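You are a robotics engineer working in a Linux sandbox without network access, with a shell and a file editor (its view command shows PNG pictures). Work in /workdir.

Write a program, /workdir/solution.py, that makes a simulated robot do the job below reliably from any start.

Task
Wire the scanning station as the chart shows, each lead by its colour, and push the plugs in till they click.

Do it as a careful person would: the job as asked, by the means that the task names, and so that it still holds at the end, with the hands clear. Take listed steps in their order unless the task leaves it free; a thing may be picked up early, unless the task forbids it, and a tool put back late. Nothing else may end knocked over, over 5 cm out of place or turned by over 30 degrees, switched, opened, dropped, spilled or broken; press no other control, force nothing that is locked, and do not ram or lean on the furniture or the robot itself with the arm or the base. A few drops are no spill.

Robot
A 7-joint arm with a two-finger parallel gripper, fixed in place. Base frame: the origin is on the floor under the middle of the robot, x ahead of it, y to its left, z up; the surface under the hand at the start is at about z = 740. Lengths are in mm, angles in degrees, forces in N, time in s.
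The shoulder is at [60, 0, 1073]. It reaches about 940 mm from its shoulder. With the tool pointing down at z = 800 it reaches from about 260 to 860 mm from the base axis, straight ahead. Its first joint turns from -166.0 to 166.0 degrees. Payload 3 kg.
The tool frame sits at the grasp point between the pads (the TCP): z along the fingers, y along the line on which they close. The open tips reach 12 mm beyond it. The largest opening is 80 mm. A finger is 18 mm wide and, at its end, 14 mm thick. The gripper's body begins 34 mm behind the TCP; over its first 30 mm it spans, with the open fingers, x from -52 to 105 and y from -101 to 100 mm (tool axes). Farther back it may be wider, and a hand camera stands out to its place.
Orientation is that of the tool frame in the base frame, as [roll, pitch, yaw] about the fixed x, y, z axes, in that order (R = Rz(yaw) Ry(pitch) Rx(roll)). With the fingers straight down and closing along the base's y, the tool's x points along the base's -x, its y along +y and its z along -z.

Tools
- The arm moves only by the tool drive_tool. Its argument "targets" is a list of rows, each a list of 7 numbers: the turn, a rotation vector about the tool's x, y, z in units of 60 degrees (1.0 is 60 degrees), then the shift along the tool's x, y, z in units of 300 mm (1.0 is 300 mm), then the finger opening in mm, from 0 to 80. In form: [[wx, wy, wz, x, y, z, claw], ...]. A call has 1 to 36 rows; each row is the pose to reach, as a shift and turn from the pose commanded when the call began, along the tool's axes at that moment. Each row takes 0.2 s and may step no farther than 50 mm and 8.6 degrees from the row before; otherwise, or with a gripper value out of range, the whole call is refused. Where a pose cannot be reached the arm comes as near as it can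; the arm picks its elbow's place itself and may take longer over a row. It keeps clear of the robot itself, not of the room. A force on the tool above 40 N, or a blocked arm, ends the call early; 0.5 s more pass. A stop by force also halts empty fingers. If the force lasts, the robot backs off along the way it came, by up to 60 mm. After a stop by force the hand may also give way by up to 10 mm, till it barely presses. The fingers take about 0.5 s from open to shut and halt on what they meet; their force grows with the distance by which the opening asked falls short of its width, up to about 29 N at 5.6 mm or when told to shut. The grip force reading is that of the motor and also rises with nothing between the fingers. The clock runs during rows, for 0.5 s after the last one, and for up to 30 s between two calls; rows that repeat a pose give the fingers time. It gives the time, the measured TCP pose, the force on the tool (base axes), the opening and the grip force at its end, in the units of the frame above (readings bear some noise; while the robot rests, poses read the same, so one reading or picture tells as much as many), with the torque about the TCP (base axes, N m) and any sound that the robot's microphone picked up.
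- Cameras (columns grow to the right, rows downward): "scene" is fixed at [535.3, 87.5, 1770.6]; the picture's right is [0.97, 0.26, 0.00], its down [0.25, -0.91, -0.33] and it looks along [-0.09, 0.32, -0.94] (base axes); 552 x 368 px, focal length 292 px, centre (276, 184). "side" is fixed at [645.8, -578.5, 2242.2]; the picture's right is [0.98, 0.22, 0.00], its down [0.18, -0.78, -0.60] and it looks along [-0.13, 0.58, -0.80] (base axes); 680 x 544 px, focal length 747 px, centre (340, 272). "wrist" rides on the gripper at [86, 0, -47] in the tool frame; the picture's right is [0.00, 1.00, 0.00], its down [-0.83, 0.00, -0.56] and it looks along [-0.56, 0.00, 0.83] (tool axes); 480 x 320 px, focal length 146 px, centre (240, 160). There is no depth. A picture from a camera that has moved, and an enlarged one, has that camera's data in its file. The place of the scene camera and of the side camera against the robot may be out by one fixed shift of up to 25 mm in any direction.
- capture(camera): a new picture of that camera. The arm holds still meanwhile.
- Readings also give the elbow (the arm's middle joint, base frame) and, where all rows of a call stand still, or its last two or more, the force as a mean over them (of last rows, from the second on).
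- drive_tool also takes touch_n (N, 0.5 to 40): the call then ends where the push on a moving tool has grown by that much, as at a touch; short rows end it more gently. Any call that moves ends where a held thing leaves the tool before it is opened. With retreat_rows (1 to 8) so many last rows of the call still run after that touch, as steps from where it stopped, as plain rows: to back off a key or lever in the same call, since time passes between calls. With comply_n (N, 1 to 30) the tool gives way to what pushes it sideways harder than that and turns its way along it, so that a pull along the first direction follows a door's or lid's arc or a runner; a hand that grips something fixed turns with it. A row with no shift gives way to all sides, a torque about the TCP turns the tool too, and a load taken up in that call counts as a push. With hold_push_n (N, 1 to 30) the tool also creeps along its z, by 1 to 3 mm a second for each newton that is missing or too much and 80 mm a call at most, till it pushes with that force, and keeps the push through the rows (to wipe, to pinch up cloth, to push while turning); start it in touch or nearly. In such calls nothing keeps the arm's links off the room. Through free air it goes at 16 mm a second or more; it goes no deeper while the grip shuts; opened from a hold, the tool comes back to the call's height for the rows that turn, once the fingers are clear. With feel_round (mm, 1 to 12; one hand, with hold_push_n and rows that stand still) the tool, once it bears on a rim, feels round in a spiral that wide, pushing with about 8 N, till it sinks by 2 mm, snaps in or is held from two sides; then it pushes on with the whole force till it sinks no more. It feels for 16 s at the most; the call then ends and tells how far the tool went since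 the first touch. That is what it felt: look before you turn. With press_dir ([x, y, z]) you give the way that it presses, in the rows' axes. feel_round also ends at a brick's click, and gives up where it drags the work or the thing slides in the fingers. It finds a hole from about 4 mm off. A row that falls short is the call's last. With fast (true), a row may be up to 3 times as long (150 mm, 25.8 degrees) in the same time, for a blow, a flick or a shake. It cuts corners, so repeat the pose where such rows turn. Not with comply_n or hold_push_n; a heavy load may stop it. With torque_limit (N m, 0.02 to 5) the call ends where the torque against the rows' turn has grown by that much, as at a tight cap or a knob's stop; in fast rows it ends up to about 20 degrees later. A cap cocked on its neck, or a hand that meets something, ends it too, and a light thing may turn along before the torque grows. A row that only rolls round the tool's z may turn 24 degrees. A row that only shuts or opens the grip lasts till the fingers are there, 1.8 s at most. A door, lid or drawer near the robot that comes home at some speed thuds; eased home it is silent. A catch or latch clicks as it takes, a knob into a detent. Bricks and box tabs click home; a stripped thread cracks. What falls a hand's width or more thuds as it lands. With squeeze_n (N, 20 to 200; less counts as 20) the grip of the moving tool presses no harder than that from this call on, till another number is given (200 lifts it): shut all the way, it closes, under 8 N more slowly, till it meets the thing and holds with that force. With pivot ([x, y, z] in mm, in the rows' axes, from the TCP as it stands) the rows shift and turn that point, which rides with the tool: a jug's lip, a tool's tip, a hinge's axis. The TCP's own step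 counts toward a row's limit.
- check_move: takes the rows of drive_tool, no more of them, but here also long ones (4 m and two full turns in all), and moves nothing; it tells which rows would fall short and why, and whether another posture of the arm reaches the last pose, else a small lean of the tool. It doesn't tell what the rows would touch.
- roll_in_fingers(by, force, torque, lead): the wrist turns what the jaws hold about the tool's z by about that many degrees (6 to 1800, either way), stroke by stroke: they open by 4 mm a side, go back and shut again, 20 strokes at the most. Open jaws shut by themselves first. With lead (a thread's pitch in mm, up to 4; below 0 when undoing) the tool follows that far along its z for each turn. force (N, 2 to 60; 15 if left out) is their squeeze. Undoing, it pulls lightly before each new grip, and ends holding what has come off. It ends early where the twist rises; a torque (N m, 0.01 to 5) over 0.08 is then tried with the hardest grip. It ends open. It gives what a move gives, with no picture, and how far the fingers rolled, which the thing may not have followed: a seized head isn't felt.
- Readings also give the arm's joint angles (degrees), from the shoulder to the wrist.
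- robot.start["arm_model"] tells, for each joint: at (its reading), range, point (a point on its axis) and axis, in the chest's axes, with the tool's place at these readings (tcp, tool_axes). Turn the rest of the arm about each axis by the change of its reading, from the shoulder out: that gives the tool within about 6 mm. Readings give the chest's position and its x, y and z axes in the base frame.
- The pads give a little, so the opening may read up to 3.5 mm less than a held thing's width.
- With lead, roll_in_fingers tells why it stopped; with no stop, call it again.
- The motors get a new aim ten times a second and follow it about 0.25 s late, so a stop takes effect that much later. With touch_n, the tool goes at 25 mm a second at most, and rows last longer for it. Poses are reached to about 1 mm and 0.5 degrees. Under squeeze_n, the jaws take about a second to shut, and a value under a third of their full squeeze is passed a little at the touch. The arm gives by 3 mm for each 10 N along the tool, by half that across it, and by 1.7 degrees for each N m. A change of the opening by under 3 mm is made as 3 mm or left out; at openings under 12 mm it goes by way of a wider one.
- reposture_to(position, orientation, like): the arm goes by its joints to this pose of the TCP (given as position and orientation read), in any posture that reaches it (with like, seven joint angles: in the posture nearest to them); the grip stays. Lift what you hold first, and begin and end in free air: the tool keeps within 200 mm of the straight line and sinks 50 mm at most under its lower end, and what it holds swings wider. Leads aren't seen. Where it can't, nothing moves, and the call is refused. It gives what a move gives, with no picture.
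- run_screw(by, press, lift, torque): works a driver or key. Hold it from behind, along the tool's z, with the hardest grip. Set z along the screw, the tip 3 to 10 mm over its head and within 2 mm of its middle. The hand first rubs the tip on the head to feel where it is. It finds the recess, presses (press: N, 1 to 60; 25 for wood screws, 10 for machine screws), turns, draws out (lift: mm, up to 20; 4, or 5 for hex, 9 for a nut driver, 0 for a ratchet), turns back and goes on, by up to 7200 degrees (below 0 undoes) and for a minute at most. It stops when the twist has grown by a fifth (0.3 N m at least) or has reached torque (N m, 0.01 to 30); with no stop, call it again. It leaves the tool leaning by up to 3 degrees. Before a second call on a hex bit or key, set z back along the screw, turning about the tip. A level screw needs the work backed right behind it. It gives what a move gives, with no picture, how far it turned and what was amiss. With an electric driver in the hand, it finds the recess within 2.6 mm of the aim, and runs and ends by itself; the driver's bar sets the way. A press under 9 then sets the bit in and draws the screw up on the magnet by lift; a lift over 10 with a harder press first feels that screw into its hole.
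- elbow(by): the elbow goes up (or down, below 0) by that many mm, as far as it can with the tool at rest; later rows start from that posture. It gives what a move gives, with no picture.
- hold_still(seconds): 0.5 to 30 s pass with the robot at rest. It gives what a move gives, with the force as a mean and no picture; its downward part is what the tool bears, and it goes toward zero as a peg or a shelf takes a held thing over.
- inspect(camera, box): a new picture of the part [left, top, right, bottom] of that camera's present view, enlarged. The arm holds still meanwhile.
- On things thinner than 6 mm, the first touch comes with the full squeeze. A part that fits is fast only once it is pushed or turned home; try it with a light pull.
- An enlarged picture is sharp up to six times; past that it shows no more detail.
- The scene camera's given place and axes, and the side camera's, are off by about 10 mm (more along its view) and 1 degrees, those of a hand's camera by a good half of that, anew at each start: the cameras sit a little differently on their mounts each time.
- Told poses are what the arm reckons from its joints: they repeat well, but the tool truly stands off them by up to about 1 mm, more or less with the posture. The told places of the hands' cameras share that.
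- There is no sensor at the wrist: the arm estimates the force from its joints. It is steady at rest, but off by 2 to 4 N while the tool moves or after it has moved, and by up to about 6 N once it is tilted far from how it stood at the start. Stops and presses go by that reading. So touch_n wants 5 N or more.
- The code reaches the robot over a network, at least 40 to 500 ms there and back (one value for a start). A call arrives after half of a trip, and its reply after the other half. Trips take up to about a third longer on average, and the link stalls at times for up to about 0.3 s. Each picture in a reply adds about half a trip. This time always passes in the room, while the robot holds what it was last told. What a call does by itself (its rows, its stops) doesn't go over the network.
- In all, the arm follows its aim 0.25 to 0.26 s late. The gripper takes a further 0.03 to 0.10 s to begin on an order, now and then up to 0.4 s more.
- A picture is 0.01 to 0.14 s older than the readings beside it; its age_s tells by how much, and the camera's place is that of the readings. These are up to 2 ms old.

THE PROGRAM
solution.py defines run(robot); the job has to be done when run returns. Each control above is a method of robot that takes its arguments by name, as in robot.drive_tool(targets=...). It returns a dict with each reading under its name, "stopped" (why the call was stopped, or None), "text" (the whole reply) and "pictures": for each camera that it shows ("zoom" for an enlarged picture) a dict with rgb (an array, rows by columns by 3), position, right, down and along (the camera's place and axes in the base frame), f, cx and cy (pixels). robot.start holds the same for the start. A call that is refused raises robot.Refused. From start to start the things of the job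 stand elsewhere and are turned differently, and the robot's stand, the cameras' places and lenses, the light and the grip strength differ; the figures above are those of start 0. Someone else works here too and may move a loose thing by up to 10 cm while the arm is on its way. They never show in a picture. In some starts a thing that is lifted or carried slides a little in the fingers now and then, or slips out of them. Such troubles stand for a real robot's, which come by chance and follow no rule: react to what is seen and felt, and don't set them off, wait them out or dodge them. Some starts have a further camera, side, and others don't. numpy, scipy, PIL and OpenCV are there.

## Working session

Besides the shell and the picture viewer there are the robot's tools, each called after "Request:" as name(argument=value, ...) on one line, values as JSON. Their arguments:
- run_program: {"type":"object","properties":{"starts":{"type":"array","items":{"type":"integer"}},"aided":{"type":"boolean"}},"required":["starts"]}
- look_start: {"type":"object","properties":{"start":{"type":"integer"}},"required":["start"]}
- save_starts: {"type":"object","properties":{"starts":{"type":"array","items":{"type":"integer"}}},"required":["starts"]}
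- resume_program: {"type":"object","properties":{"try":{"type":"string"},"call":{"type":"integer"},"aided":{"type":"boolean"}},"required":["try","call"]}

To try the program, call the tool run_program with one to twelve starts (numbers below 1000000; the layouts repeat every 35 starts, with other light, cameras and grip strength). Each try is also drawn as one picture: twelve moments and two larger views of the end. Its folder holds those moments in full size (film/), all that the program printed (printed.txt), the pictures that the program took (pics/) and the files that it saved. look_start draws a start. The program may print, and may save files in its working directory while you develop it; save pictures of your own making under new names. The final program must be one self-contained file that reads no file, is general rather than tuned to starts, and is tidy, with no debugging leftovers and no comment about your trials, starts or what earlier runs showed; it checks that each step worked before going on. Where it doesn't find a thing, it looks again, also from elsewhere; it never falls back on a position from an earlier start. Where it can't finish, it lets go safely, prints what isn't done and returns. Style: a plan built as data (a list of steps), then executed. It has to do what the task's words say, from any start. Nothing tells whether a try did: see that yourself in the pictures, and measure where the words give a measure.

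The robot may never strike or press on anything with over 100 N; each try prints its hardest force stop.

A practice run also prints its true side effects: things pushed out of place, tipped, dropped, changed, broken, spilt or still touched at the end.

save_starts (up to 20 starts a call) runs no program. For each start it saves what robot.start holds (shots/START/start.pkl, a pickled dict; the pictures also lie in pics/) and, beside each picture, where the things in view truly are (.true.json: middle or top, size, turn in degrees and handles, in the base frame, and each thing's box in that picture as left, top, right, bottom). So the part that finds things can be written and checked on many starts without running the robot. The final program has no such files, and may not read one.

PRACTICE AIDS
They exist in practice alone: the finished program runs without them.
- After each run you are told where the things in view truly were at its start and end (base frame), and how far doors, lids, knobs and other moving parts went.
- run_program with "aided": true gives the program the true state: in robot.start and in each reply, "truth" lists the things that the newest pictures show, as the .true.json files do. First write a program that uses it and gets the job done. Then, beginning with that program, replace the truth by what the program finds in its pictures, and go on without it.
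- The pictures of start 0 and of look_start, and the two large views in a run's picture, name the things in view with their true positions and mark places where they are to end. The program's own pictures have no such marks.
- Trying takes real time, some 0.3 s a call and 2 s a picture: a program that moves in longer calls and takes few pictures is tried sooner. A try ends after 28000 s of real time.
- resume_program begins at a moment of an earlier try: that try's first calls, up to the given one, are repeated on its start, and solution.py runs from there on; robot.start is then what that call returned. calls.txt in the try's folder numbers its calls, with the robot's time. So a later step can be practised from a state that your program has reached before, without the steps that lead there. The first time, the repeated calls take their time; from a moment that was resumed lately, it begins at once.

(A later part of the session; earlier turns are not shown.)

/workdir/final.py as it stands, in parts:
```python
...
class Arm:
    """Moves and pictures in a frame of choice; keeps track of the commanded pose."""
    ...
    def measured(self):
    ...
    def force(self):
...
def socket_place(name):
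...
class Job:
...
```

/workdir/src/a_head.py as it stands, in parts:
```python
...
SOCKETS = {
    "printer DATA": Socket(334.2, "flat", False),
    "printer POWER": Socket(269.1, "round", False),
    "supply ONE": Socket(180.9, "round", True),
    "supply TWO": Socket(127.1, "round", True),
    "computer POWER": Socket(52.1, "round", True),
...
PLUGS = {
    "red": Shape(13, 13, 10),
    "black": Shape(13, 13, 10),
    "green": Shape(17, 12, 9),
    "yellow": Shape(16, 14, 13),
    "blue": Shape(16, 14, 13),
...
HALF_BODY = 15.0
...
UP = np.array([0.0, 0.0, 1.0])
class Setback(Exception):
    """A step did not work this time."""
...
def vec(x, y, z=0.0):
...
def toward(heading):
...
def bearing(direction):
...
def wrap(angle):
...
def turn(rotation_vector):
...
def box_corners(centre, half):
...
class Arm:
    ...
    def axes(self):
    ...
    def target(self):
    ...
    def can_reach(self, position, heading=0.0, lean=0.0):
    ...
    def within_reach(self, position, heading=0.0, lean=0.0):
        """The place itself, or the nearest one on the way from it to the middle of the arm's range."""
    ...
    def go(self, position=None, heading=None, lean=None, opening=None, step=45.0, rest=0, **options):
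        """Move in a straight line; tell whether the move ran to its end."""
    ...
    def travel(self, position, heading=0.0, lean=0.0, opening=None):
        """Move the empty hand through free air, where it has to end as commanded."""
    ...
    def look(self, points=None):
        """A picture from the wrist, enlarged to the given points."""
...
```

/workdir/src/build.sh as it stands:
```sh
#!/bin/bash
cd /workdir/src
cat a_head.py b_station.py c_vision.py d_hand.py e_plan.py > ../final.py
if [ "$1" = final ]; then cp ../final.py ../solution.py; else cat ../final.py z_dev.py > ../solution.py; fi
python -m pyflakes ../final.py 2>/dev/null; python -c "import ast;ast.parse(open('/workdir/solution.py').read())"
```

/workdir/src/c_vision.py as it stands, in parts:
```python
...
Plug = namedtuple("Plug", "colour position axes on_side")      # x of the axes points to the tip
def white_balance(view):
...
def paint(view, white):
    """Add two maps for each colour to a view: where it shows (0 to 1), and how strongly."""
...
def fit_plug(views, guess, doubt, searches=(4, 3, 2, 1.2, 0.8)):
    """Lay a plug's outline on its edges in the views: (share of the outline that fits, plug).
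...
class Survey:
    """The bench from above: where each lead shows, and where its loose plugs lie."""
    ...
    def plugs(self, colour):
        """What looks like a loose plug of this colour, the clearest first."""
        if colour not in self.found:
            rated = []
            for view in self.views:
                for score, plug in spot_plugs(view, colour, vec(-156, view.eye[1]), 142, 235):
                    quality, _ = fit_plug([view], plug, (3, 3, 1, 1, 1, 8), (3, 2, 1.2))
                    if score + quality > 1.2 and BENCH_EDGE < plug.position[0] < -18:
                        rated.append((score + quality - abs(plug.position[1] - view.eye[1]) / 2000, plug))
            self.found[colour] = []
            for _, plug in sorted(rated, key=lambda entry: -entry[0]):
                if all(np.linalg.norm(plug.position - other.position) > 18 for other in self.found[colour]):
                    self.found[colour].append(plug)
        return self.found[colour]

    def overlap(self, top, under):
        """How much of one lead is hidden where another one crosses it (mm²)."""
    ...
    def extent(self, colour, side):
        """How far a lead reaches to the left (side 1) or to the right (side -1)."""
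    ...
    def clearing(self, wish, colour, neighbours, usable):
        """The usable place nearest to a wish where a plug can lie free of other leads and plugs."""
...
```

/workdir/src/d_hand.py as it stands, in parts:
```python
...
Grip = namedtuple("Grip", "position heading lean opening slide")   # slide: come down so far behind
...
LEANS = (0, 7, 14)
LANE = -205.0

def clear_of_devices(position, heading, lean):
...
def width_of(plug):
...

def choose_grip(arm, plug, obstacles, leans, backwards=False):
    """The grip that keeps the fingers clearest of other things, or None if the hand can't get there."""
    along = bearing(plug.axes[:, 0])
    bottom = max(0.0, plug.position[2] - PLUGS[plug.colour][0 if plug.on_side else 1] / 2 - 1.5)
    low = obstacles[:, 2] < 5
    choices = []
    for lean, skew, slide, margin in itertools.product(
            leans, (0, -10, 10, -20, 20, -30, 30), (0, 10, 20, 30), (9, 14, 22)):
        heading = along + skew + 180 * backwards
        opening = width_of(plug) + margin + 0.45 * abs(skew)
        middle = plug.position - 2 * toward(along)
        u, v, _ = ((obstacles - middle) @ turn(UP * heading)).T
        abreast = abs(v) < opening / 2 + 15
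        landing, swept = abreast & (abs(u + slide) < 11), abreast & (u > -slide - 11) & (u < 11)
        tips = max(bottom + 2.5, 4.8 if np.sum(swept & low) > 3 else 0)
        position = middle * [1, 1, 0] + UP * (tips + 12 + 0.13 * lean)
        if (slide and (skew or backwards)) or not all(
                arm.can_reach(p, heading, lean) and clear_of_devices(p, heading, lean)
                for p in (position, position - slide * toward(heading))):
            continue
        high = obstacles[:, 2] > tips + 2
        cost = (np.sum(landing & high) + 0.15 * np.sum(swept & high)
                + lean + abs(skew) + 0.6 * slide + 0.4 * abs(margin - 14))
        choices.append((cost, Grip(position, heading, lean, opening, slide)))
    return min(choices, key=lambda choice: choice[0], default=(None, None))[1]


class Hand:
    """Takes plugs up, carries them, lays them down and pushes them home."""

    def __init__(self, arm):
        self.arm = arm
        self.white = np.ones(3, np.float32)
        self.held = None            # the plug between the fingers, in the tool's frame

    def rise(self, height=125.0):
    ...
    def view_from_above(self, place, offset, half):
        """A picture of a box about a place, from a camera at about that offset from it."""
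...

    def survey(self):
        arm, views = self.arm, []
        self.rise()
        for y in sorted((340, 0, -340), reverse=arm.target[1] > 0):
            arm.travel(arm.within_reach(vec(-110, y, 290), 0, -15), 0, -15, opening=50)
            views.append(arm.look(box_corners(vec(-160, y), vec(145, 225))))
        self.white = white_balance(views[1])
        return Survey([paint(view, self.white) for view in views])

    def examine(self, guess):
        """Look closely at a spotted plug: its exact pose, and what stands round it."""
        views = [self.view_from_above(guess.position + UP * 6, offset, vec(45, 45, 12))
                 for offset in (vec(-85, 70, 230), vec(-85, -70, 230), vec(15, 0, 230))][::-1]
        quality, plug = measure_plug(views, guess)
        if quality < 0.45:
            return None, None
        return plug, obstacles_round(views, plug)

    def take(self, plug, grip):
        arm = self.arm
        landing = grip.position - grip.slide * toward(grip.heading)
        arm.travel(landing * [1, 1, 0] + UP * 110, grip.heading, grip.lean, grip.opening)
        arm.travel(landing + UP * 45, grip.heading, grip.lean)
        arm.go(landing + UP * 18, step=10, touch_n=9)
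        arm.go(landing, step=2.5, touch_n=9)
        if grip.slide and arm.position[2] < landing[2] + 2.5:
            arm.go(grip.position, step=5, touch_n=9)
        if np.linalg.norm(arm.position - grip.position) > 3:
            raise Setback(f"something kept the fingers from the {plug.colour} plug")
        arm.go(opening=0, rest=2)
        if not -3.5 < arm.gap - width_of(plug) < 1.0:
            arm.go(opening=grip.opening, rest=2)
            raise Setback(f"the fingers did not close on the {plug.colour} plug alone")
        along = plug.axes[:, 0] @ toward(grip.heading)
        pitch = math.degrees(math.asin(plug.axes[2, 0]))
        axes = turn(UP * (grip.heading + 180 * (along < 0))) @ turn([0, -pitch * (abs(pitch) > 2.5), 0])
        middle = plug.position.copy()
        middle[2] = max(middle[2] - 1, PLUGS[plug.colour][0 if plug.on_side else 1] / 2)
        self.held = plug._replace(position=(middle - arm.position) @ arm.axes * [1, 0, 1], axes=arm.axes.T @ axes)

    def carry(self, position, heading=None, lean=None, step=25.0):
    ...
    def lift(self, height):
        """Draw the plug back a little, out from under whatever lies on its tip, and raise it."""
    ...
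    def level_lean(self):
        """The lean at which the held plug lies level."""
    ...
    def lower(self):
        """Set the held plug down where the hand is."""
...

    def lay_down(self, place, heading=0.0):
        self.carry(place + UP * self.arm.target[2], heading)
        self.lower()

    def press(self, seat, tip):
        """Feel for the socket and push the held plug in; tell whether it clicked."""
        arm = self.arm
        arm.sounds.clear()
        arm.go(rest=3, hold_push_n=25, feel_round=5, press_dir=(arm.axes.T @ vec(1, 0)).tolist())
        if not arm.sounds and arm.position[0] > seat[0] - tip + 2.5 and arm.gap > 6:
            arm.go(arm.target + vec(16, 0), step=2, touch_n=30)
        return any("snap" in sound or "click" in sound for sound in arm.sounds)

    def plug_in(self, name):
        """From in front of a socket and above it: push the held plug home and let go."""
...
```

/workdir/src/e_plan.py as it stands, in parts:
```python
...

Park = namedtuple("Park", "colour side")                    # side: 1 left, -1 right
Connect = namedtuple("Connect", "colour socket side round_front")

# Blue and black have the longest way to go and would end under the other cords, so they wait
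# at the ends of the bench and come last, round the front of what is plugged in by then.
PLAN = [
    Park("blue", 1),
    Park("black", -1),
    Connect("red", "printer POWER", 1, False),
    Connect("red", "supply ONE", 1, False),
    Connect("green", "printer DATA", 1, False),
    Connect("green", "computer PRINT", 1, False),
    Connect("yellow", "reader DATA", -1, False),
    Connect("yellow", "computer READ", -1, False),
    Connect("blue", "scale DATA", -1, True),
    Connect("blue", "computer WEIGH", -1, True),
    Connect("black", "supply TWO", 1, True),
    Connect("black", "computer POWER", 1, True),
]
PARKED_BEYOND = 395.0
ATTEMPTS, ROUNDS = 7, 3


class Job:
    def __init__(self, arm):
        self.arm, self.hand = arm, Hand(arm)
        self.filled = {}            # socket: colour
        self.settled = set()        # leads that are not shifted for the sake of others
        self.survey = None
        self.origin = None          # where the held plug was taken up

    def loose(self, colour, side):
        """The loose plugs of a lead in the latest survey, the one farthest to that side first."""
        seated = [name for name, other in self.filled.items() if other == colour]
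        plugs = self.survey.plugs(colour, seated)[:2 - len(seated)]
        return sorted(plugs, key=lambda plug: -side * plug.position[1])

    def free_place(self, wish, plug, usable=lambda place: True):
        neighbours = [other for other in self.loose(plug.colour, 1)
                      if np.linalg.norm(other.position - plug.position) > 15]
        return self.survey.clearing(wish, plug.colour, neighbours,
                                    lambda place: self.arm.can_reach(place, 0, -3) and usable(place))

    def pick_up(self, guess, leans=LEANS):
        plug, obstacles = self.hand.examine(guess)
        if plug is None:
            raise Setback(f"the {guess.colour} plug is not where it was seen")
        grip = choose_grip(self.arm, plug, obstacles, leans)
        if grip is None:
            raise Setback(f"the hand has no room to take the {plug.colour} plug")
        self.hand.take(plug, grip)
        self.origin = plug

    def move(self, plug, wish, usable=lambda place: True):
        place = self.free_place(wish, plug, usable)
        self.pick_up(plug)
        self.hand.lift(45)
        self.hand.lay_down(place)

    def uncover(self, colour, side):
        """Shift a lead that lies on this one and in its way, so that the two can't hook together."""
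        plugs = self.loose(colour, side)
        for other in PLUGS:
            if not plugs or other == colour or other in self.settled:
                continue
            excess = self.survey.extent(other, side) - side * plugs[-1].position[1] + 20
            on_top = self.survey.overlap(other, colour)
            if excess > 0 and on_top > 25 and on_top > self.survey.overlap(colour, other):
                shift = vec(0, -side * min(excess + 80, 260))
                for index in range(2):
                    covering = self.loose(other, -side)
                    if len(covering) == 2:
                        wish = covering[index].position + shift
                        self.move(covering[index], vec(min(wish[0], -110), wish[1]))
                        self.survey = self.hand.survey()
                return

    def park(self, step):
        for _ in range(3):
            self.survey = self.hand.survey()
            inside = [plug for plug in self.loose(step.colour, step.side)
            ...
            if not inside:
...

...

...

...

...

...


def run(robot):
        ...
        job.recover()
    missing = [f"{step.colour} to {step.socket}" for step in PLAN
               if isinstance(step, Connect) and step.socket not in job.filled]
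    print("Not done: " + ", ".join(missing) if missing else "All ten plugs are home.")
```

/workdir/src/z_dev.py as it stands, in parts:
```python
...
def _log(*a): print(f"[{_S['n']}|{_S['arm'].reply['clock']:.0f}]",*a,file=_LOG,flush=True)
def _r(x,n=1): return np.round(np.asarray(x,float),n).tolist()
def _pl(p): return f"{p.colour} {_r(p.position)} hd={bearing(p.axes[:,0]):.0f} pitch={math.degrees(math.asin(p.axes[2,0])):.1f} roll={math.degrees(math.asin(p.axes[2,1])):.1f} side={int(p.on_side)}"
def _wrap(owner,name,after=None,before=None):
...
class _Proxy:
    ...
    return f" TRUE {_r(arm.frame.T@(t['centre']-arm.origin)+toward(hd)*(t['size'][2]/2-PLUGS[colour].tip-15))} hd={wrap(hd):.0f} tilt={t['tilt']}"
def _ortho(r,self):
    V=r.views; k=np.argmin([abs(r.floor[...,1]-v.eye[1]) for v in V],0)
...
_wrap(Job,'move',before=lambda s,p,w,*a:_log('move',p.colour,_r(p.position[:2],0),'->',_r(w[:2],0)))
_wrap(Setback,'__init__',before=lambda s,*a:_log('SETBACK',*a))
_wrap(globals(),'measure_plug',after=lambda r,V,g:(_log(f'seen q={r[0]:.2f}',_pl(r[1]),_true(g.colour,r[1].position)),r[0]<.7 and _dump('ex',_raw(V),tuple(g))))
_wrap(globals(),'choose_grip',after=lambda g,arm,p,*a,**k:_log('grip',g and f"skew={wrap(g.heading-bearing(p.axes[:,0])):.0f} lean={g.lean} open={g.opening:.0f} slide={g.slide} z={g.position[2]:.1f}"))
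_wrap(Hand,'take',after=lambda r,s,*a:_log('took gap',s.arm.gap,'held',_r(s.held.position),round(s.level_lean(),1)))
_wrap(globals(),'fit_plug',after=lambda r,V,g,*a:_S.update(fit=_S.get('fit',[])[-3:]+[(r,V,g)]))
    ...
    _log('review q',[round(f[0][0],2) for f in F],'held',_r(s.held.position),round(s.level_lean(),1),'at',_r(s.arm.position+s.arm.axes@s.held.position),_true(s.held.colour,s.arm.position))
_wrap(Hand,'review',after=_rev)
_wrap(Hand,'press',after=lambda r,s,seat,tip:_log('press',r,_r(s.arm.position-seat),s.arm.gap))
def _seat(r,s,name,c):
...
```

```bash
cd /workdir/src && cat > ed.py <<'EOF'
def sub(f,a,b):
    s=open(f).read(); assert s.count(a)==1,(f,s.count(a),a); open(f,'w').write(s.replace(a,b))
def between(f,a,b,new):
    s=open(f).read(); i=s.index(a); j=s.index(b,i+1) if b else len(s); open(f,'w').write(s[:i]+new+s[j:])
EOF
python - <<'EOF'
from ed import *
sub('c_vision.py','score + quality > 1.2 and','score + quality > 1.25 and')
between('d_hand.py','def choose_grip','class Hand','''def choose_grip(arm, plug, obstacles, leans, failed, backwards=False):
    """The grip that keeps the fingers clearest of other things, or None if the hand can't get there."""
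    along = bearing(plug.axes[:, 0])
    bottom = max(0.0, plug.position[2] - height_of(plug) / 2 - 1.5)
    middle = plug.position - 2 * toward(along)
    choices = []
    for lean, skew, slide, margin in itertools.product(
            leans, (0, -10, 10, -20, 20, -30, 30), (0, 10, 20, 30), (6, 10, 14, 22)):
        heading = along + skew + 180 * backwards
        opening = width_of(plug) + margin + 0.45 * abs(skew)
        u, v, _ = ((obstacles - middle) @ turn(UP * heading)).T
        landing, swept = abs(u + slide) < 11, (u > -slide - 11) & (u < 11)
        inside, abreast = abs(v) < opening / 2, abs(v) < opening / 2 + 15
        tips = max(bottom + 2.5, 4.8 if np.sum(swept & abreast) > 8 else 0)
        position = middle * [1, 1, 0] + UP * (tips + 12 + 0.13 * lean)
        if (slide and (skew or backwards)) or not all(
                arm.can_reach(p, heading, lean) and clear_of_devices(p, heading, lean)
                for p in (position, position - slide * toward(heading))):
            continue
        weights = np.select([landing & inside, landing & abreast, swept & inside, swept & abreast], [3, 0.7, 0.8, 0.2])
        cost = (weights[obstacles[:, 2] > tips + 1].sum() + 0.3 * weights.sum() * (tips > bottom + 2.5)
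                + lean + abs(skew) + 0.8 * slide + 0.8 * abs(margin - 14)
                + 80 * sum(abs(opening - old.opening) < 3 and slide == old.slide for old in failed))
        choices.append((cost, Grip(position, heading, lean, opening, slide)))
    return min(choices, key=lambda choice: choice[0], default=(None, None))[1]


''')
sub('d_hand.py','''

def choose_grip''','''

def height_of(plug):
    return PLUGS[plug.colour][0 if plug.on_side else 1]


def choose_grip''')
sub('d_hand.py',"PLUGS[plug.colour][0 if plug.on_side else 1] / 2)\n","height_of(plug) / 2)\n")
sub('d_hand.py','LANE = -205.0','LANE = -220.0')
between('d_hand.py','    def survey','    def examine','''    def survey(self, aside=0.0):
        arm, views = self.arm, []
        self.rise()
        for y in sorted((340 + aside, aside, aside - 340), reverse=arm.target[1] > 0):
            arm.travel(arm.within_reach(vec(-110, y, 290), 0, -15), 0, -15, opening=50)
            views.append(arm.look(box_corners(vec(-160, y), vec(145, 225))))
        self.white = white_balance(views[1])
        return Survey([paint(view, self.white) for view in views])

''')
between('d_hand.py','    def lay_down','    def press','''    def lay_down(self, place):
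        """Lay the held plug at a place, its tip toward the devices."""
        self.carry(place + UP * self.arm.target[2], 0 if self.held.axes[0, 0] < 0 else 180)
        self.lower()

''')
between('e_plan.py','class Job','def run','''class Job:
    def __init__(self, arm):
        self.arm, self.hand = arm, Hand(arm)
        self.filled = {}            # socket: colour
        self.settled = set()        # leads that are not shifted for the sake of others
        self.survey = None
        self.current = False        # whether nothing was touched since the survey
        self.taken = None           # the latest plug taken up, as it lay
        self.failures, self.failed_grips, self.phantoms = 0, [], []

    def look_over(self):
        if not self.current:
            self.survey = self.hand.survey((0, 0, 90, -90)[self.failures % 4])
            self.current = True

    def loose(self, colour, side):
        """The loose plugs of a lead in the latest survey, the one farthest to that side first."""
        plugs = [plug for plug in self.survey.plugs(colour)
                 if all(np.linalg.norm(plug.position - place) > 10 for place in self.phantoms)]
        plugs = plugs[:2 - list(self.filled.values()).count(colour)]
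        return sorted(plugs, key=lambda plug: -side * plug.position[1])

    def free_place(self, wish, plug, usable=lambda place: True):
        neighbours = [other for other in self.loose(plug.colour, 1)
                      if np.linalg.norm(other.position - plug.position) > 15]
        return self.survey.clearing(wish, plug.colour, neighbours,
                                    lambda place: self.arm.can_reach(place, 0, -3) and usable(place))

    def pick_up(self, guess, leans=LEANS):
        """Take a plug from behind; one that can't be taken so is first laid in a better place."""
        self.current = False
        plug, obstacles = self.hand.examine(guess)
        if plug is None:
            self.phantoms.append(guess.position)
            raise Setback(f"the {guess.colour} plug is not where it was seen")
        proper = choose_grip(self.arm, plug, obstacles, leans, self.failed_grips)
        grip = (proper or choose_grip(self.arm, plug, obstacles, LEANS, self.failed_grips)
                or choose_grip(self.arm, plug, obstacles, LEANS, self.failed_grips, backwards=True))
        if grip is None:
            raise Setback(f"the hand has no room to take the {plug.colour} plug")
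        self.failed_grips.append(grip)
        self.hand.take(plug, grip)
        self.failed_grips.clear()
        self.taken = plug
        if not proper:
            self.hand.lift(40)
            self.hand.lay_down(self.free_place(vec(-170, 0.9 * plug.position[1]), plug, lambda place: place[0] < -140))
            raise Setback(f"the {plug.colour} plug lay awkwardly")

    def move(self, plug, wish, usable=lambda place: True):
        place = self.free_place(wish, plug, usable)
        self.pick_up(plug)
        self.hand.lift(45)
        self.hand.lay_down(place)
        self.look_over()

    def uncover(self, colour, side):
        """Shift any lead that lies on this one and in its way, so that the two can't hook together."""
        for other in PLUGS:
            plugs = self.loose(colour, side)
            if not plugs or other == colour or {colour, other} & self.settled:
                continue
            excess = self.survey.extent(other, side) - side * plugs[-1].position[1] + 20
            if excess > 0 and self.survey.overlap(other, colour) > max(25, self.survey.overlap(colour, other)):
                for index in range(2):
                    covering = self.loose(other, -side)
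                    if len(covering) == 2:
                        x, y, _ = covering[index].position
                        self.move(covering[index], vec(min(x, -110), y - side * min(excess + 80, 260)))
        self.settled.add(colour)

    def park(self, step):
        def in_the_way():
            return [plug for plug in self.loose(step.colour, step.side) if step.side * plug.position[1] < PARKED_BEYOND]

        self.look_over()
        if in_the_way():
            self.uncover(step.colour, step.side)
        self.settled.add(step.colour)
        for _ in range(2):
            if plugs := in_the_way():
                wish = vec(-140, step.side * (PARKED_BEYOND + 70 * len(plugs) - 40))
                self.move(plugs[0], wish, lambda place: step.side * place[1] > PARKED_BEYOND + 12)
        if in_the_way() or (len(self.loose(step.colour, step.side)) < 2 and self.failures < 3):
            raise Setback(f"the {step.colour} lead may still be in the way")

    def connect(self, step):
        arm, hand, socket = self.arm, self.hand, socket_place(step.socket)
        self.look_over()
        self.uncover(step.colour, step.side)
        partner = next(other.socket for other in CONNECTIONS if other.colour == step.colour and other != step)
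        plugs = self.loose(step.colour, np.sign(socket[1] - SOCKETS[partner].y))
        if not plugs:
            self.phantoms.clear()
            raise Setback(f"no loose {step.colour} plug is in sight")
        self.pick_up(plugs[0], [lean for lean in LEANS if arm.can_reach(socket - vec(12, 0), 0, lean - 2)] or [14])
        way = socket[1] - arm.target[1]
        height = 85.0 if self.filled else 60.0
        if step.lane_end and abs(way) > 340 and partner not in self.filled:
            hand.lift(40)
            hand.carry(vec(LANE, arm.target[1] + math.copysign(70, way), 40), math.copysign(35, way))
            hand.carry(vec(LANE, step.lane_end, 40), math.copysign(65, way))
            hand.carry(vec(LANE + 40, (socket[1] + step.lane_end) / 2, height), math.copysign(20, way))
        else:
            hand.lift(height)
            if abs(wrap(arm.heading)) > 45:
                hand.carry(vec(min(arm.target[0], -130), arm.target[1] + way / 3, height), 0)
        hand.carry(vec(-62, socket[1], height), 0)
        hand.plug_in(step.socket)
        self.filled[step.socket] = step.colour

    def recover(self):
        """After a setback: lay down what the hand holds, and take the hand up."""
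        arm, hand = self.arm, self.hand
        self.current = False
        if hand.held is not None:
            try:
                place = self.free_place(arm.target * [1, 1, 0], self.taken)
                hand.carry(vec(min(arm.target[0], -70), arm.target[1], max(arm.target[2], 70)))
                hand.lay_down(place)
            except Setback:
                if hand.held is not None:
                    hand.lower()
        elif arm.target[2] < 80:
            arm.go(opening=max(arm.gap, 26), rest=1)
        arm.go(arm.target * [1, 1, 0] + UP * max(arm.target[2], 125))

    def attempt(self, step):
        self.failed_grips, self.phantoms = [], []
        for self.failures in range(ATTEMPTS):
            try:
                return self.park(step) if isinstance(step, Park) else self.connect(step)
            except Setback as setback:
                print(f"Trying again: {setback}.")
                self.recover()

    def seated(self, name, colour):
        """Look whether a plug of this colour sits in a socket, right up to its shoulder."""
        home = Plug(colour, socket_place(name) - vec(HALF_BODY, 0), np.eye(3), False)
        views = []
        for aside, needed in ((0, 0.65), (-70, 0.5), (70, 0.4)):
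            views.append(self.hand.view_from_above(home.position, vec(-125, aside, 240), vec(28, 24, 10)))
            quality, plug = fit_plug(views, home, (5, 1.5, 0.7, 1, 2, 2), (6, 4, 3, 2, 1.2, 0.8))
            if quality > needed and plug.position[0] > home.position[0] - 2:
                return True
        return False

    def execute(self):
        steps = PLAN
        for _ in range(ROUNDS):
            for step in steps:
                self.attempt(step)
            for name in SOCKETS:
                if name in self.filled and not self.seated(name, self.filled[name]):
                    print(f"The plug in {name} has come loose.")
                    del self.filled[name]
            steps = self.undone()
            if not steps:
                return

    def undone(self):
        return [step for step in CONNECTIONS if step.socket not in self.filled]


''')
between('e_plan.py','Park =','PARKED_BEYOND','''Park = namedtuple("Park", "colour side")                    # side: 1 left, -1 right
Connect = namedtuple("Connect", "colour socket side lane_end", defaults=[None])

# Blue and black have the longest way to go and would end under the other cords, so they wait
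# at the ends of the bench and come last, along a lane in front of what is plugged in by then.
PLAN = [
    Park("blue", 1),
    Park("black", -1),
    Connect("red", "printer POWER", 1),
    Connect("red", "supply ONE", 1),
    Connect("green", "printer DATA", 1),
    Connect("green", "computer PRINT", 1),
    Connect("yellow", "reader DATA", -1),
    Connect("yellow", "computer READ", -1),
    Connect("blue", "scale DATA", -1, lane_end=-230),
    Connect("blue", "computer WEIGH", -1),
    Connect("black", "supply TWO", 1, lane_end=320),
    Connect("black", "computer POWER", 1),
]
CONNECTIONS = [step for step in PLAN if isinstance(step, Connect)]
''')
sub('e_plan.py','''    missing = [f"{step.colour} to {step.socket}" for step in PLAN
               if isinstance(step, Connect) and step.socket not in job.filled]
''','''    missing = [f"{step.colour} to {step.socket}" for step in job.undone()]
''')
sub('z_dev.py','def _ortho(r,self):','def _ortho(r,self,*a):')
sub('z_dev.py',"_log('SETBACK',*a)","_log('SETBACK',*a,'gap',_S['arm'].gap)")
sub('z_dev.py',"_wrap(Hand,'review',after=_rev)","""_wrap(Hand,'review',after=_rev)
_wrap(Arm,'go',after=lambda r,s,*a,**k:k.get('opening')==0 and _log('  closed',s.gap,s.reply['grasp_force']))""")
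sub('z_dev.py',"_log('took gap',s.arm.gap,'held',_r(s.held.position),round(s.level_lean(),1))","_log('took',_r(s.held.position),round(s.level_lean(),1))")
EOF
./build.sh; cat > /workdir/lg.sh <<'EOF'
#!/bin/bash
# condensed log: only what is out of the ordinary
for d in "$@"; do echo "#### $d"; python3 - "$d" <<'P'
import sys,re
L=open(f'/workdir/runs/{sys.argv[1]}/dev.log').read().splitlines(); step=''; shown=False
def out(l):
    global shown
    if not shown and step: print(step); shown=True
    print('  ',l[:170])
for i,l in enumerate(L):
    b=l.split('] ',1)[1]
    if b.startswith('=='): step=l; shown=False
    elif b.startswith('row'): (float(b.split()[1])<.75) and out(l)
    elif b.startswith('station'): (int(b.split()[1])<26) and out(l)
    elif b.startswith('seen'):
        q=float(re.search(r'q=(\S+)',b)[1]); p=float(re.search(r'pitch=(\S+)',b)[1]); r=float(re.search(r'roll=(\S+)',b)[1])
        if q<.75 or abs(p)>5 or abs(r)>8 or 'side=1' in b: out(l)
    elif b.startswith('grip'):
        if 'slide=0' not in b or 'None' in b: out(l)
    elif b.startswith('review'):
        q=max(eval(re.search(r'q (\[.*?\])',b)[1])); h=eval(re.search(r'held (\[.*?\])',b)[1]); le=float(b.split('] ')[2].split()[0])
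        if q<.55 or h[2]>13 or le<-6: out(l)
    elif b.startswith('press'): ('False' in b) and out(l)
    elif b.startswith('  feel'): ('snap' not in b) and out(l)
    elif b.startswith('seated'): ('False' in b or float(re.search(r'q=(\S+)',b)[1])<.66) and out(l)
    elif b.startswith('took') or b.startswith('  closed'): pass
    elif b.startswith('move'): (b.split()[1] not in step) and out(l)
    else: out(l)
print('  end',L[-1][:12])
P
done
EOF
chmod +x /workdir/lg.sh
```

```text
(no output)
```

Request:
run_program(starts=[8,28,2], aided=true)

```text
start 8: the program ran to its end; ended at 903 s after 506 calls; force stops 0; side effects: none; picture: runs/014_start8/film.png
truly, at the start (base frame, mm): red lead middle [221.0, 495.0, 748.0]; red plug middle [286.0, 597.0, 746.0], turned -50.0 degrees; red plug middle [333.0, 542.0, 746.0], turned -50.0 degrees; black lead middle [546.0, 80.0, 743.0]; black plug middle [616.0, 179.0, 746.0], turned -53.0 degrees; black plug middle [659.0, 121.0, 746.0], turned -53.0 degrees; green lead middle [336.0, 344.0, 743.0]; green plug middle [439.0, 407.0, 746.0], turned -76.0 degrees; green plug middle [457.0, 337.0, 746.0], turned -76.0 degrees; yellow lead middle [426.0, 163.0, 742.0]; yellow plug middle [494.0, 266.0, 747.0], turned -50.0 degrees; yellow plug middle [540.0, 211.0, 747.0], turned -51.0 degrees; blue lead middle [137.0, 399.0, 741.0]; blue plug middle [179.0, 514.0, 747.0], turned -37.0 degrees; blue plug middle [236.0, 470.0, 747.0], turned -37.0 degrees
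truly, at the end (base frame, mm): red lead middle [283.0, 500.0, 765.0]; red plug middle [310.0, 621.0, 782.0], turned -45.0 degrees; red plug middle [372.0, 559.0, 782.0], turned -45.0 degrees; black lead middle [349.0, 423.0, 761.0]; black plug middle [410.0, 521.0, 782.0], turned -47.0 degrees; black plug middle [464.0, 468.0, 782.0], turned -45.0 degrees; green lead middle [304.0, 475.0, 758.0]; green plug middle [264.0, 667.0, 782.0], turned -44.0 degrees; green plug middle [500.0, 431.0, 782.0], turned -45.0 degrees; yellow lead middle [567.0, 218.0, 756.0]; yellow plug middle [539.0, 396.0, 782.0], turned -45.0 degrees; yellow plug middle [741.0, 193.0, 782.0], turned -46.0 degrees; blue lead middle [541.0, 231.0, 760.0]; blue plug middle [575.0, 359.0, 782.0], turned -45.0 degrees; blue plug middle [654.0, 280.0, 782.0], turned -45.0 degrees
Trying again: the black lead caught on something.
All ten plugs are home.

start 28: the program ran to its end; ended at 1563 s after 915 calls; force stops 0; side effects: none; picture: runs/014_start28/film.png
truly, at the start (base frame, mm): red lead middle [248.0, 535.0, 744.0]; red plug middle [308.0, 641.0, 746.0], turned -45.0 degrees; red plug middle [355.0, 585.0, 746.0], turned -46.0 degrees; black lead middle [620.0, 160.0, 743.0]; black plug middle [721.0, 227.0, 746.0], turned -74.0 degrees; black plug middle [741.0, 158.0, 746.0], turned -74.0 degrees; green lead middle [320.0, 464.0, 745.0]; green plug middle [440.0, 524.0, 746.0], turned -74.0 degrees; green plug middle [428.0, 457.0, 746.0], turned -74.0 degrees; yellow lead middle [535.0, 244.0, 744.0]; yellow plug middle [613.0, 340.0, 747.0], turned -54.0 degrees; yellow plug middle [654.0, 282.0, 747.0], turned -59.0 degrees; blue lead middle [215.0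, 541.0, 743.0]; blue plug middle [267.0, 652.0, 747.0], turned -43.0 degrees; blue plug middle [320.0, 603.0, 747.0], turned -43.0 degrees
truly, at the end (base frame, mm): red lead middle [251.0, 593.0, 760.0]; red plug middle [310.0, 692.0, 782.0], turned -45.0 degrees; red plug middle [372.0, 630.0, 782.0], turned -45.0 degrees; black lead middle [367.0, 493.0, 763.0]; black plug middle [463.0, 539.0, 783.0], turned -45.0 degrees; black plug middle [410.0, 591.0, 782.0], turned -45.0 degrees; green lead middle [179.0, 666.0, 760.0]; green plug middle [259.0, 721.0, 757.0], turned 89.0 degrees; green plug middle [264.0, 738.0, 782.0], turned -45.0 degrees; yellow lead middle [567.0, 290.0, 756.0]; yellow plug middle [538.0, 466.0, 782.0], turned -44.0 degrees; yellow plug middle [741.0, 263.0, 782.0], turned -46.0 degrees; blue lead middle [545.0, 299.0, 760.0]; blue plug middle [575.0, 430.0, 783.0], turned -45.0 degrees; blue plug middle [654.0, 350.0, 782.0], turned -45.0 degrees
Trying again: something kept the fingers from the red plug.
Trying again: the fingers did not close on the green plug alone.
Trying again: something kept the fingers from the green plug.
Trying again: something kept the fingers from the green plug.
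Trying again: something kept the fingers from the green plug.
Trying again: something kept the fingers from the green plug.
Trying again: something kept the fingers from the green plug.
Trying again: something kept the fingers from the green plug.
Trying again: something kept the fingers from the green plug.
Trying again: something kept the fingers from the green plug.
Trying again: something kept the fingers from the green plug.
Trying again: something kept the fingers from the green plug.
Trying again: something kept the fingers from the green plug.
Trying again: something kept the fingers from the green plug.
Trying again: something kept the fingers from the green plug.
Trying again: something kept the fingers from the green plug.
Trying again: something kept the fingers from the green plug.
Trying again: no loose green plug is in sight.
Trying again: no loose green plug is in sight.
Trying again: the green plug is not where it was seen.
Trying again: no loose green plug is in sight.
Trying again: no loose green plug is in sight.
Trying again: no loose green plug is in sight.
Trying again: the green plug is not where it was seen.
Trying again: no loose green plug is in sight.
Trying again: no loose green plug is in sight.
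Trying again: the green plug is not where it was seen.
Trying again: no loose green plug is in sight.
Trying again: no loose green plug is in sight.
Trying again: no loose green plug is in sight.
Trying again: the green plug is not where it was seen.
Not done: green to computer PRINT

start 2: the program ran to its end; ended at 768 s after 448 calls; force stops 0; side effects: none; picture: runs/014_start2/film.png
truly, at the start (base frame, mm): red lead middle [197.0, 402.0, 741.0]; red plug middle [249.0, 511.0, 747.0], turned -43.0 degrees; red plug middle [300.0, 463.0, 747.0], turned -42.0 degrees; black lead middle [522.0, 266.0, 743.0]; black plug middle [592.0, 364.0, 746.0], turned -53.0 degrees; black plug middle [635.0, 306.0, 746.0], turned -53.0 degrees; green lead middle [250.0, 483.0, 743.0]; green plug middle [353.0, 548.0, 746.0], turned -75.0 degrees; green plug middle [371.0, 478.0, 746.0], turned -73.0 degrees; yellow lead middle [347.0, 407.0, 744.0]; yellow plug middle [463.0, 483.0, 747.0], turned -76.0 degrees; yellow plug middle [480.0, 413.0, 747.0], turned -76.0 degrees; blue lead middle [53.0, 748.0, 743.0]; blue plug middle [150.0, 822.0, 747.0], turned -70.0 degrees; blue plug middle [175.0, 754.0, 747.0], turned -70.0 degrees
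truly, at the end (base frame, mm): red lead middle [231.0, 612.0, 759.0]; red plug middle [275.0, 727.0, 782.0], turned -45.0 degrees; red plug middle [337.0, 665.0, 782.0], turned -46.0 degrees; black lead middle [316.0, 527.0, 761.0]; black plug middle [375.0, 627.0, 782.0], turned -45.0 degrees; black plug middle [428.0, 574.0, 782.0], turned -45.0 degrees; green lead middle [275.0, 585.0, 762.0]; green plug middle [229.0, 773.0, 782.0], turned -44.0 degrees; green plug middle [465.0, 537.0, 782.0], turned -45.0 degrees; yellow lead middle [526.0, 315.0, 759.0]; yellow plug middle [503.0, 502.0, 782.0], turned -44.0 degrees; yellow plug middle [706.0, 299.0, 782.0], turned -45.0 degrees; blue lead middle [506.0, 337.0, 761.0]; blue plug middle [540.0, 465.0, 782.0], turned -45.0 degrees; blue plug middle [619.0, 386.0, 782.0], turned -45.0 degrees
All ten plugs are home.
```

```bash
cd /workdir; ./lg.sh 014_start8 014_start2; ./lg.sh 014_start28 | head -44; python sv.py 014_start28 2 0.55 0:400
```

```text
#### 014_start8
   [0|0] row 0.71 [510.0, 450.0, 0.0] 44.05777446278569
[19|24] == blue 1
   [25|30] move red [-53.0, 196.0] -> [-110.0, 16.0]
   [50|72] move red [-50.0, 264.0] -> [-110.0, 84.0]
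[391|683] == black supply TWO 1 320
   [420|759]   feel: it sank and bears again, or is held from t None [3.0, -0.0, 0.8]
   [421|768]   stop: stopped in row 8: the force on the tool changed by as much as was asked; the commanded pos [-0.6, -0.8, -2.0] 12.2 [-13.0, 126.6, 50.8]
[423|774] == black computer POWER 1 None
   [446|815] review q [0.71, 0.76] held [-2.6, 0.0, 7.9] -8.9 at [-60.5, 51.1, 76.9]  TRUE [-61.5, 51.3, 78.8] hd=-0 tilt=91
   [449|819]   feel: it sank and bears again, or is held from t None [3.3, -0.4, 2.6]
   [450|828]   stop: stopped in row 6: the force on the tool changed by as much as was asked; the commanded pos [-4.9, -3.7, 3.9] 12.2 [-20.5, 51.7, 53.3]
   [450|830] press False [-4.2, -0.6, 2.8] 12.2
   [451|830]   stop: stopped in row 2: the force on the tool changed by as much as was asked; the commanded pos [-3.2, -3.0, 2.2] 12.2 [-22.9, 51.3, 53.5]
   [451|831] SETBACK the black lead caught on something gap 12.2
   [470|860] seen q=0.77 black [-85.1, 94.7, 9.7] hd=3 pitch=-7.4 roll=-1.5 side=0  TRUE [-84.8, 94.5, 8.8] hd=2 tilt=83
   [495|895] seated computer POWER True q=0.65 [-0.2, -0.3, -0.1]  TRUE [-14.8, 51.3, 42.8] hd=-0 tilt=90
  end [505|902] se
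#### 014_start2
[50|64] == black -1
   [56|70] seen q=0.68 black [-58.0, -283.9, 6.1] hd=-8 pitch=0.0 roll=-2.0 side=0  TRUE [-59.1, -285.4, 5.3] hd=-8 tilt=90
[148|229] == green printer DATA 1 None
   [155|236] move yellow [-92.0, -98.0] -> [-110.0, -233.0]
   [180|274] move yellow [-55.0, -41.0] -> [-110.0, -175.0]
  end [447|768] se
#### 014_start28
[19|28] == blue 1
   [25|37] move red [-57.0, 162.0] -> [-110.0, 4.0]
   [50|88] move red [-51.0, 231.0] -> [-110.0, 72.0]
   [60|104] SETBACK something kept the fingers from the red plug gap 32.0
   [68|115] move red [-113.0, -24.0] -> [-113.0, -168.0]
   [93|163] move red [-115.0, 166.0] -> [-115.0, 22.0]
   [99|170] seen q=0.94 red [-114.5, 166.4, 9.3] hd=71 pitch=-3.4 roll=-18.0 side=0  TRUE [-115.3, 166.6, 8.9] hd=72 tilt=88
[241|440] == green printer DATA 1 None
   [254|456] grip skew=0 lean=0 open=23 slide=30 z=16.8
   [261|470] SETBACK the fingers did not close on the green plug alone gap 23.2
   [279|494]   stop: stopped in row 5: the force on the tool changed by as much as was asked; the commanded pos [-1.9, 0.2, 0.7] 36.4 [-130.2, -23.6, 29.1]
   [279|496] SETBACK something kept the fingers from the green plug gap 36.4
   [297|523]   stop: stopped in row 5: the force on the tool changed by as much as was asked; the commanded pos [-0.2, 0.7, 2.1] 40.4 [-129.3, -24.4, 29.3]
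   [297|525] SETBACK something kept the fingers from the green plug gap 40.4
   [315|552]   stop: stopped in row 6: the force on the tool changed by as much as was asked; the commanded pos [-0.3, -0.1, 0.6] 44.4 [-129.6, -23.8, 29.1]
   [315|554] SETBACK something kept the fingers from the green plug gap 44.4
   [333|578]   stop: stopped in row 6: the force on the tool changed by as much as was asked; the commanded pos [0.8, 0.6, -0.8] 53.2 [-129.2, -24.7, 27.5]
   [333|580] SETBACK something kept the fingers from the green plug gap 53.2
   [351|606]   stop: stopped in row 5: the force on the tool changed by as much as was asked; the commanded pos [0.4, 0.6, 1.4] 32.4 [-130.1, -23.9, 29.2]
   [351|607] SETBACK something kept the fingers from the green plug gap 32.4
   [369|632]   stop: stopped in row 5: the force on the tool changed by as much as was asked; the commanded pos [-0.3, -0.1, 2.1] 27.2 [-129.8, -24.2, 29.2]
   [369|634] SETBACK something kept the fingers from the green plug gap 27.2
[371|637] == green computer PRINT 1 None
   [383|654] seen q=0.93 green [-138.7, -50.9, 9.0] hd=-35 pitch=-0.0 roll=2.1 side=1  TRUE [-139.7, -50.2, 8.9] hd=-35 tilt=90
   [387|662]   stop: stopped in row 8: the force on the tool changed by as much as was asked; the commanded pos [0.4, -1.4, 0.7] 31.2 [-140.1, -50.8, 23.7]
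   [387|664] SETBACK something kept the fingers from the green plug gap 31.2
   [401|684] seen q=0.90 green [-138.7, -51.1, 9.0] hd=-35 pitch=-0.3 roll=3.2 side=1  TRUE [-139.7, -50.2, 8.9] hd=-35 tilt=90
   [405|691]   stop: stopped in row 8: the force on the tool changed by as much as was asked; the commanded pos [0.5, -1.0, 1.6] 39.2 [-140.2, -50.8, 24.1]
   [405|694] SETBACK something kept the fingers from the green plug gap 39.2
   [419|717] seen q=0.92 green [-138.7, -50.9, 8.9] hd=-35 pitch=-0.2 roll=3.1 side=1  TRUE [-139.7, -50.2, 8.9] hd=-35 tilt=90
   [423|724]   stop: stopped in row 8: the force on the tool changed by as much as was asked; the commanded pos [-0.9, -0.2, 0.9] 35.2 [-139.5, -49.7, 24.2]
   [423|726] SETBACK something kept the fingers from the green plug gap 35.2
   [437|745] seen q=0.94 green [-138.5, -50.9, 8.3] hd=-35 pitch=-0.2 roll=2.7 side=1  TRUE [-139.7, -50.2, 8.9] hd=-34 tilt=90
   [441|752]   stop: stopped in row 8: the force on the tool changed by as much as was asked; the commanded pos [0.8, -0.4, 1.7] 47.2 [-140.2, -49.8, 24.4]
   [441|754] SETBACK something kept the fingers from the green plug gap 47.2
   [455|774] seen q=0.92 green [-138.7, -50.9, 8.7] hd=-35 pitch=-0.0 roll=2.7 side=1  TRUE [-139.7, -50.2, 8.9] hd=-34 tilt=90
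   [459|780]   stop: stopped in row 8: the force on the tool changed by as much as was asked; the commanded pos [0.8, -0.4, 0.7] 18.4 [-139.7, -50.1, 24.1]
   [459|782] SETBACK something kept the fingers from the green plug gap 18.4
   [473|800] seen q=0.93 green [-138.5, -50.9, 8.5] hd=-35 pitch=0.1 roll=2.7 side=1  TRUE [-139.7, -50.2, 8.9] hd=-34 tilt=90
   [477|807]   stop: stopped in row 8: the force on the tool changed by as much as was asked; the commanded pos [-0.3, -0.9, 1.9] 27.2 [-140.2, -49.8, 24.1]
   [477|809] SETBACK something kept the fingers from the green plug gap 27.2
   [491|829] seen q=0.93 green [-138.6, -50.9, 9.0] hd=-35 pitch=-0.0 roll=2.6 side=1  TRUE [-139.7, -50.2, 8.9] hd=-34 tilt=90
   [495|835]   stop: stopped in row 8: the force on the tool changed by as much as was asked; the commanded pos [0.4, -0.5, 0.7] 22.4 [-140.2, -50.0, 24.0]
```

View /workdir/v/s.png

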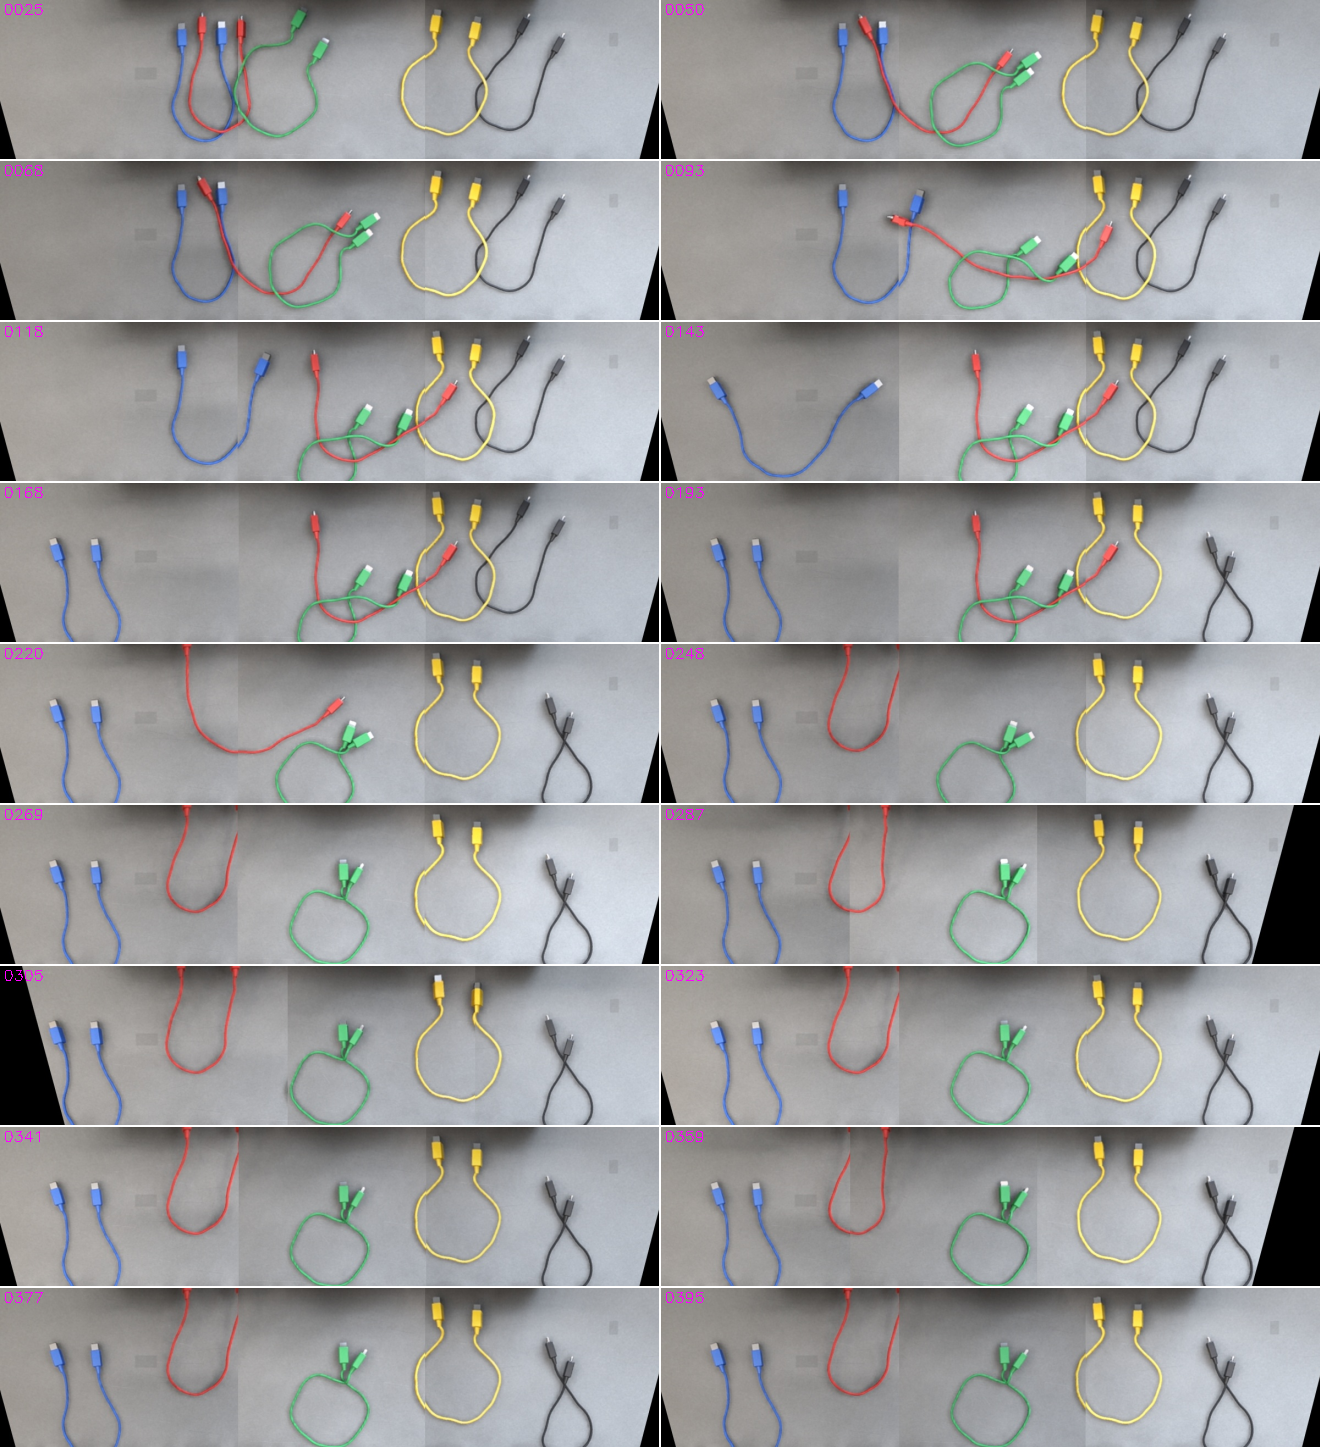

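```bash
cd /workdir/src; sed -n '/^\[5[0-9]|/p;/^\[60|/p' ../runs/014_start28/dev.log | cut -c1-170; grep station ../runs/014_start28/dev.log; cat > z_resume.py <<'EOF'


def _resume(robot,origin,heading,mount):
    robot=_Proxy(robot); robot.start=dict(robot.start,pictures={'wrist':dict(rgb=np.zeros((320,480,3)),f=145.6,cx=240,cy=160)})
    arm=Arm(robot); arm.origin=np.array(origin); arm.frame=turn(UP*heading); arm.mount=np.array(mount)
    return arm,Job(arm)
EOF
cat > x1.py <<'EOF'
def roll(arm,plug,s,edge):
    hd=bearing(plug.axes[:,0]); v=s*toward(hd+90); top=plug.position[2]+height_of(plug)/2
    p=plug.position*[1,1,0]-v*(20-edge)
    arm.travel(p+UP*100,hd,0,40); arm.travel(p+UP*(top+12+8),hd); arm.go(p+UP*(top+12-3),step=1.5,touch_n=5)
    print(' touch',(arm.position[2]-12-top).round(1),arm.force.round(1))
    arm.go(arm.target+v*22,step=2,hold_push_n=4)
    print(' end',(arm.position[2]-12-top).round(1),arm.force.round(1),arm.reply['stopped']); arm.aim=arm.measured()
    arm.go(arm.target+UP*40,step=10)
def run(robot):
    arm,job=_resume(robot,[512.9,513.6,740.4],44.97,[-2.59,3.28,3.7,-0.38,0.86,0.22]); hand=job.hand
    job.look_over(); g=job.loose('green',-1)[0]
    for k,edge in enumerate([0,2,0,-3]):
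        plug,_=hand.examine(g); print(_pl(plug))
        roll(arm,plug,-1,edge); job.current=False; job.look_over(); g=job.loose('green',-1)[0]
    plug,_=hand.examine(g); print(_pl(plug))
EOF
cat ../final.py z_dev.py z_resume.py x1.py > ../solution.py
```

```text
[50|88] move red [-51.0, 231.0] -> [-110.0, 72.0]
[56|96] seen q=0.95 red [-53.0, 229.8, 6.8] hd=27 pitch=-0.0 roll=0.0 side=0  TRUE [-54.7, 230.5, 5.9] hd=27 tilt=90
[56|96] grip skew=-10 lean=14 open=32 slide=0 z=18.6
[60|104] SETBACK something kept the fingers from the red plug gap 32.0
[19|28] station 29 [512.9, 513.5, 740.1] 44.96 [-2.37, 2.73, 4.07, -0.47, 0.79, 0.24]
[19|28] station 29 [512.9, 513.5, 740.1] 44.96 [-2.42, 2.61, 4.05, -0.5, 0.82, 0.23]
```

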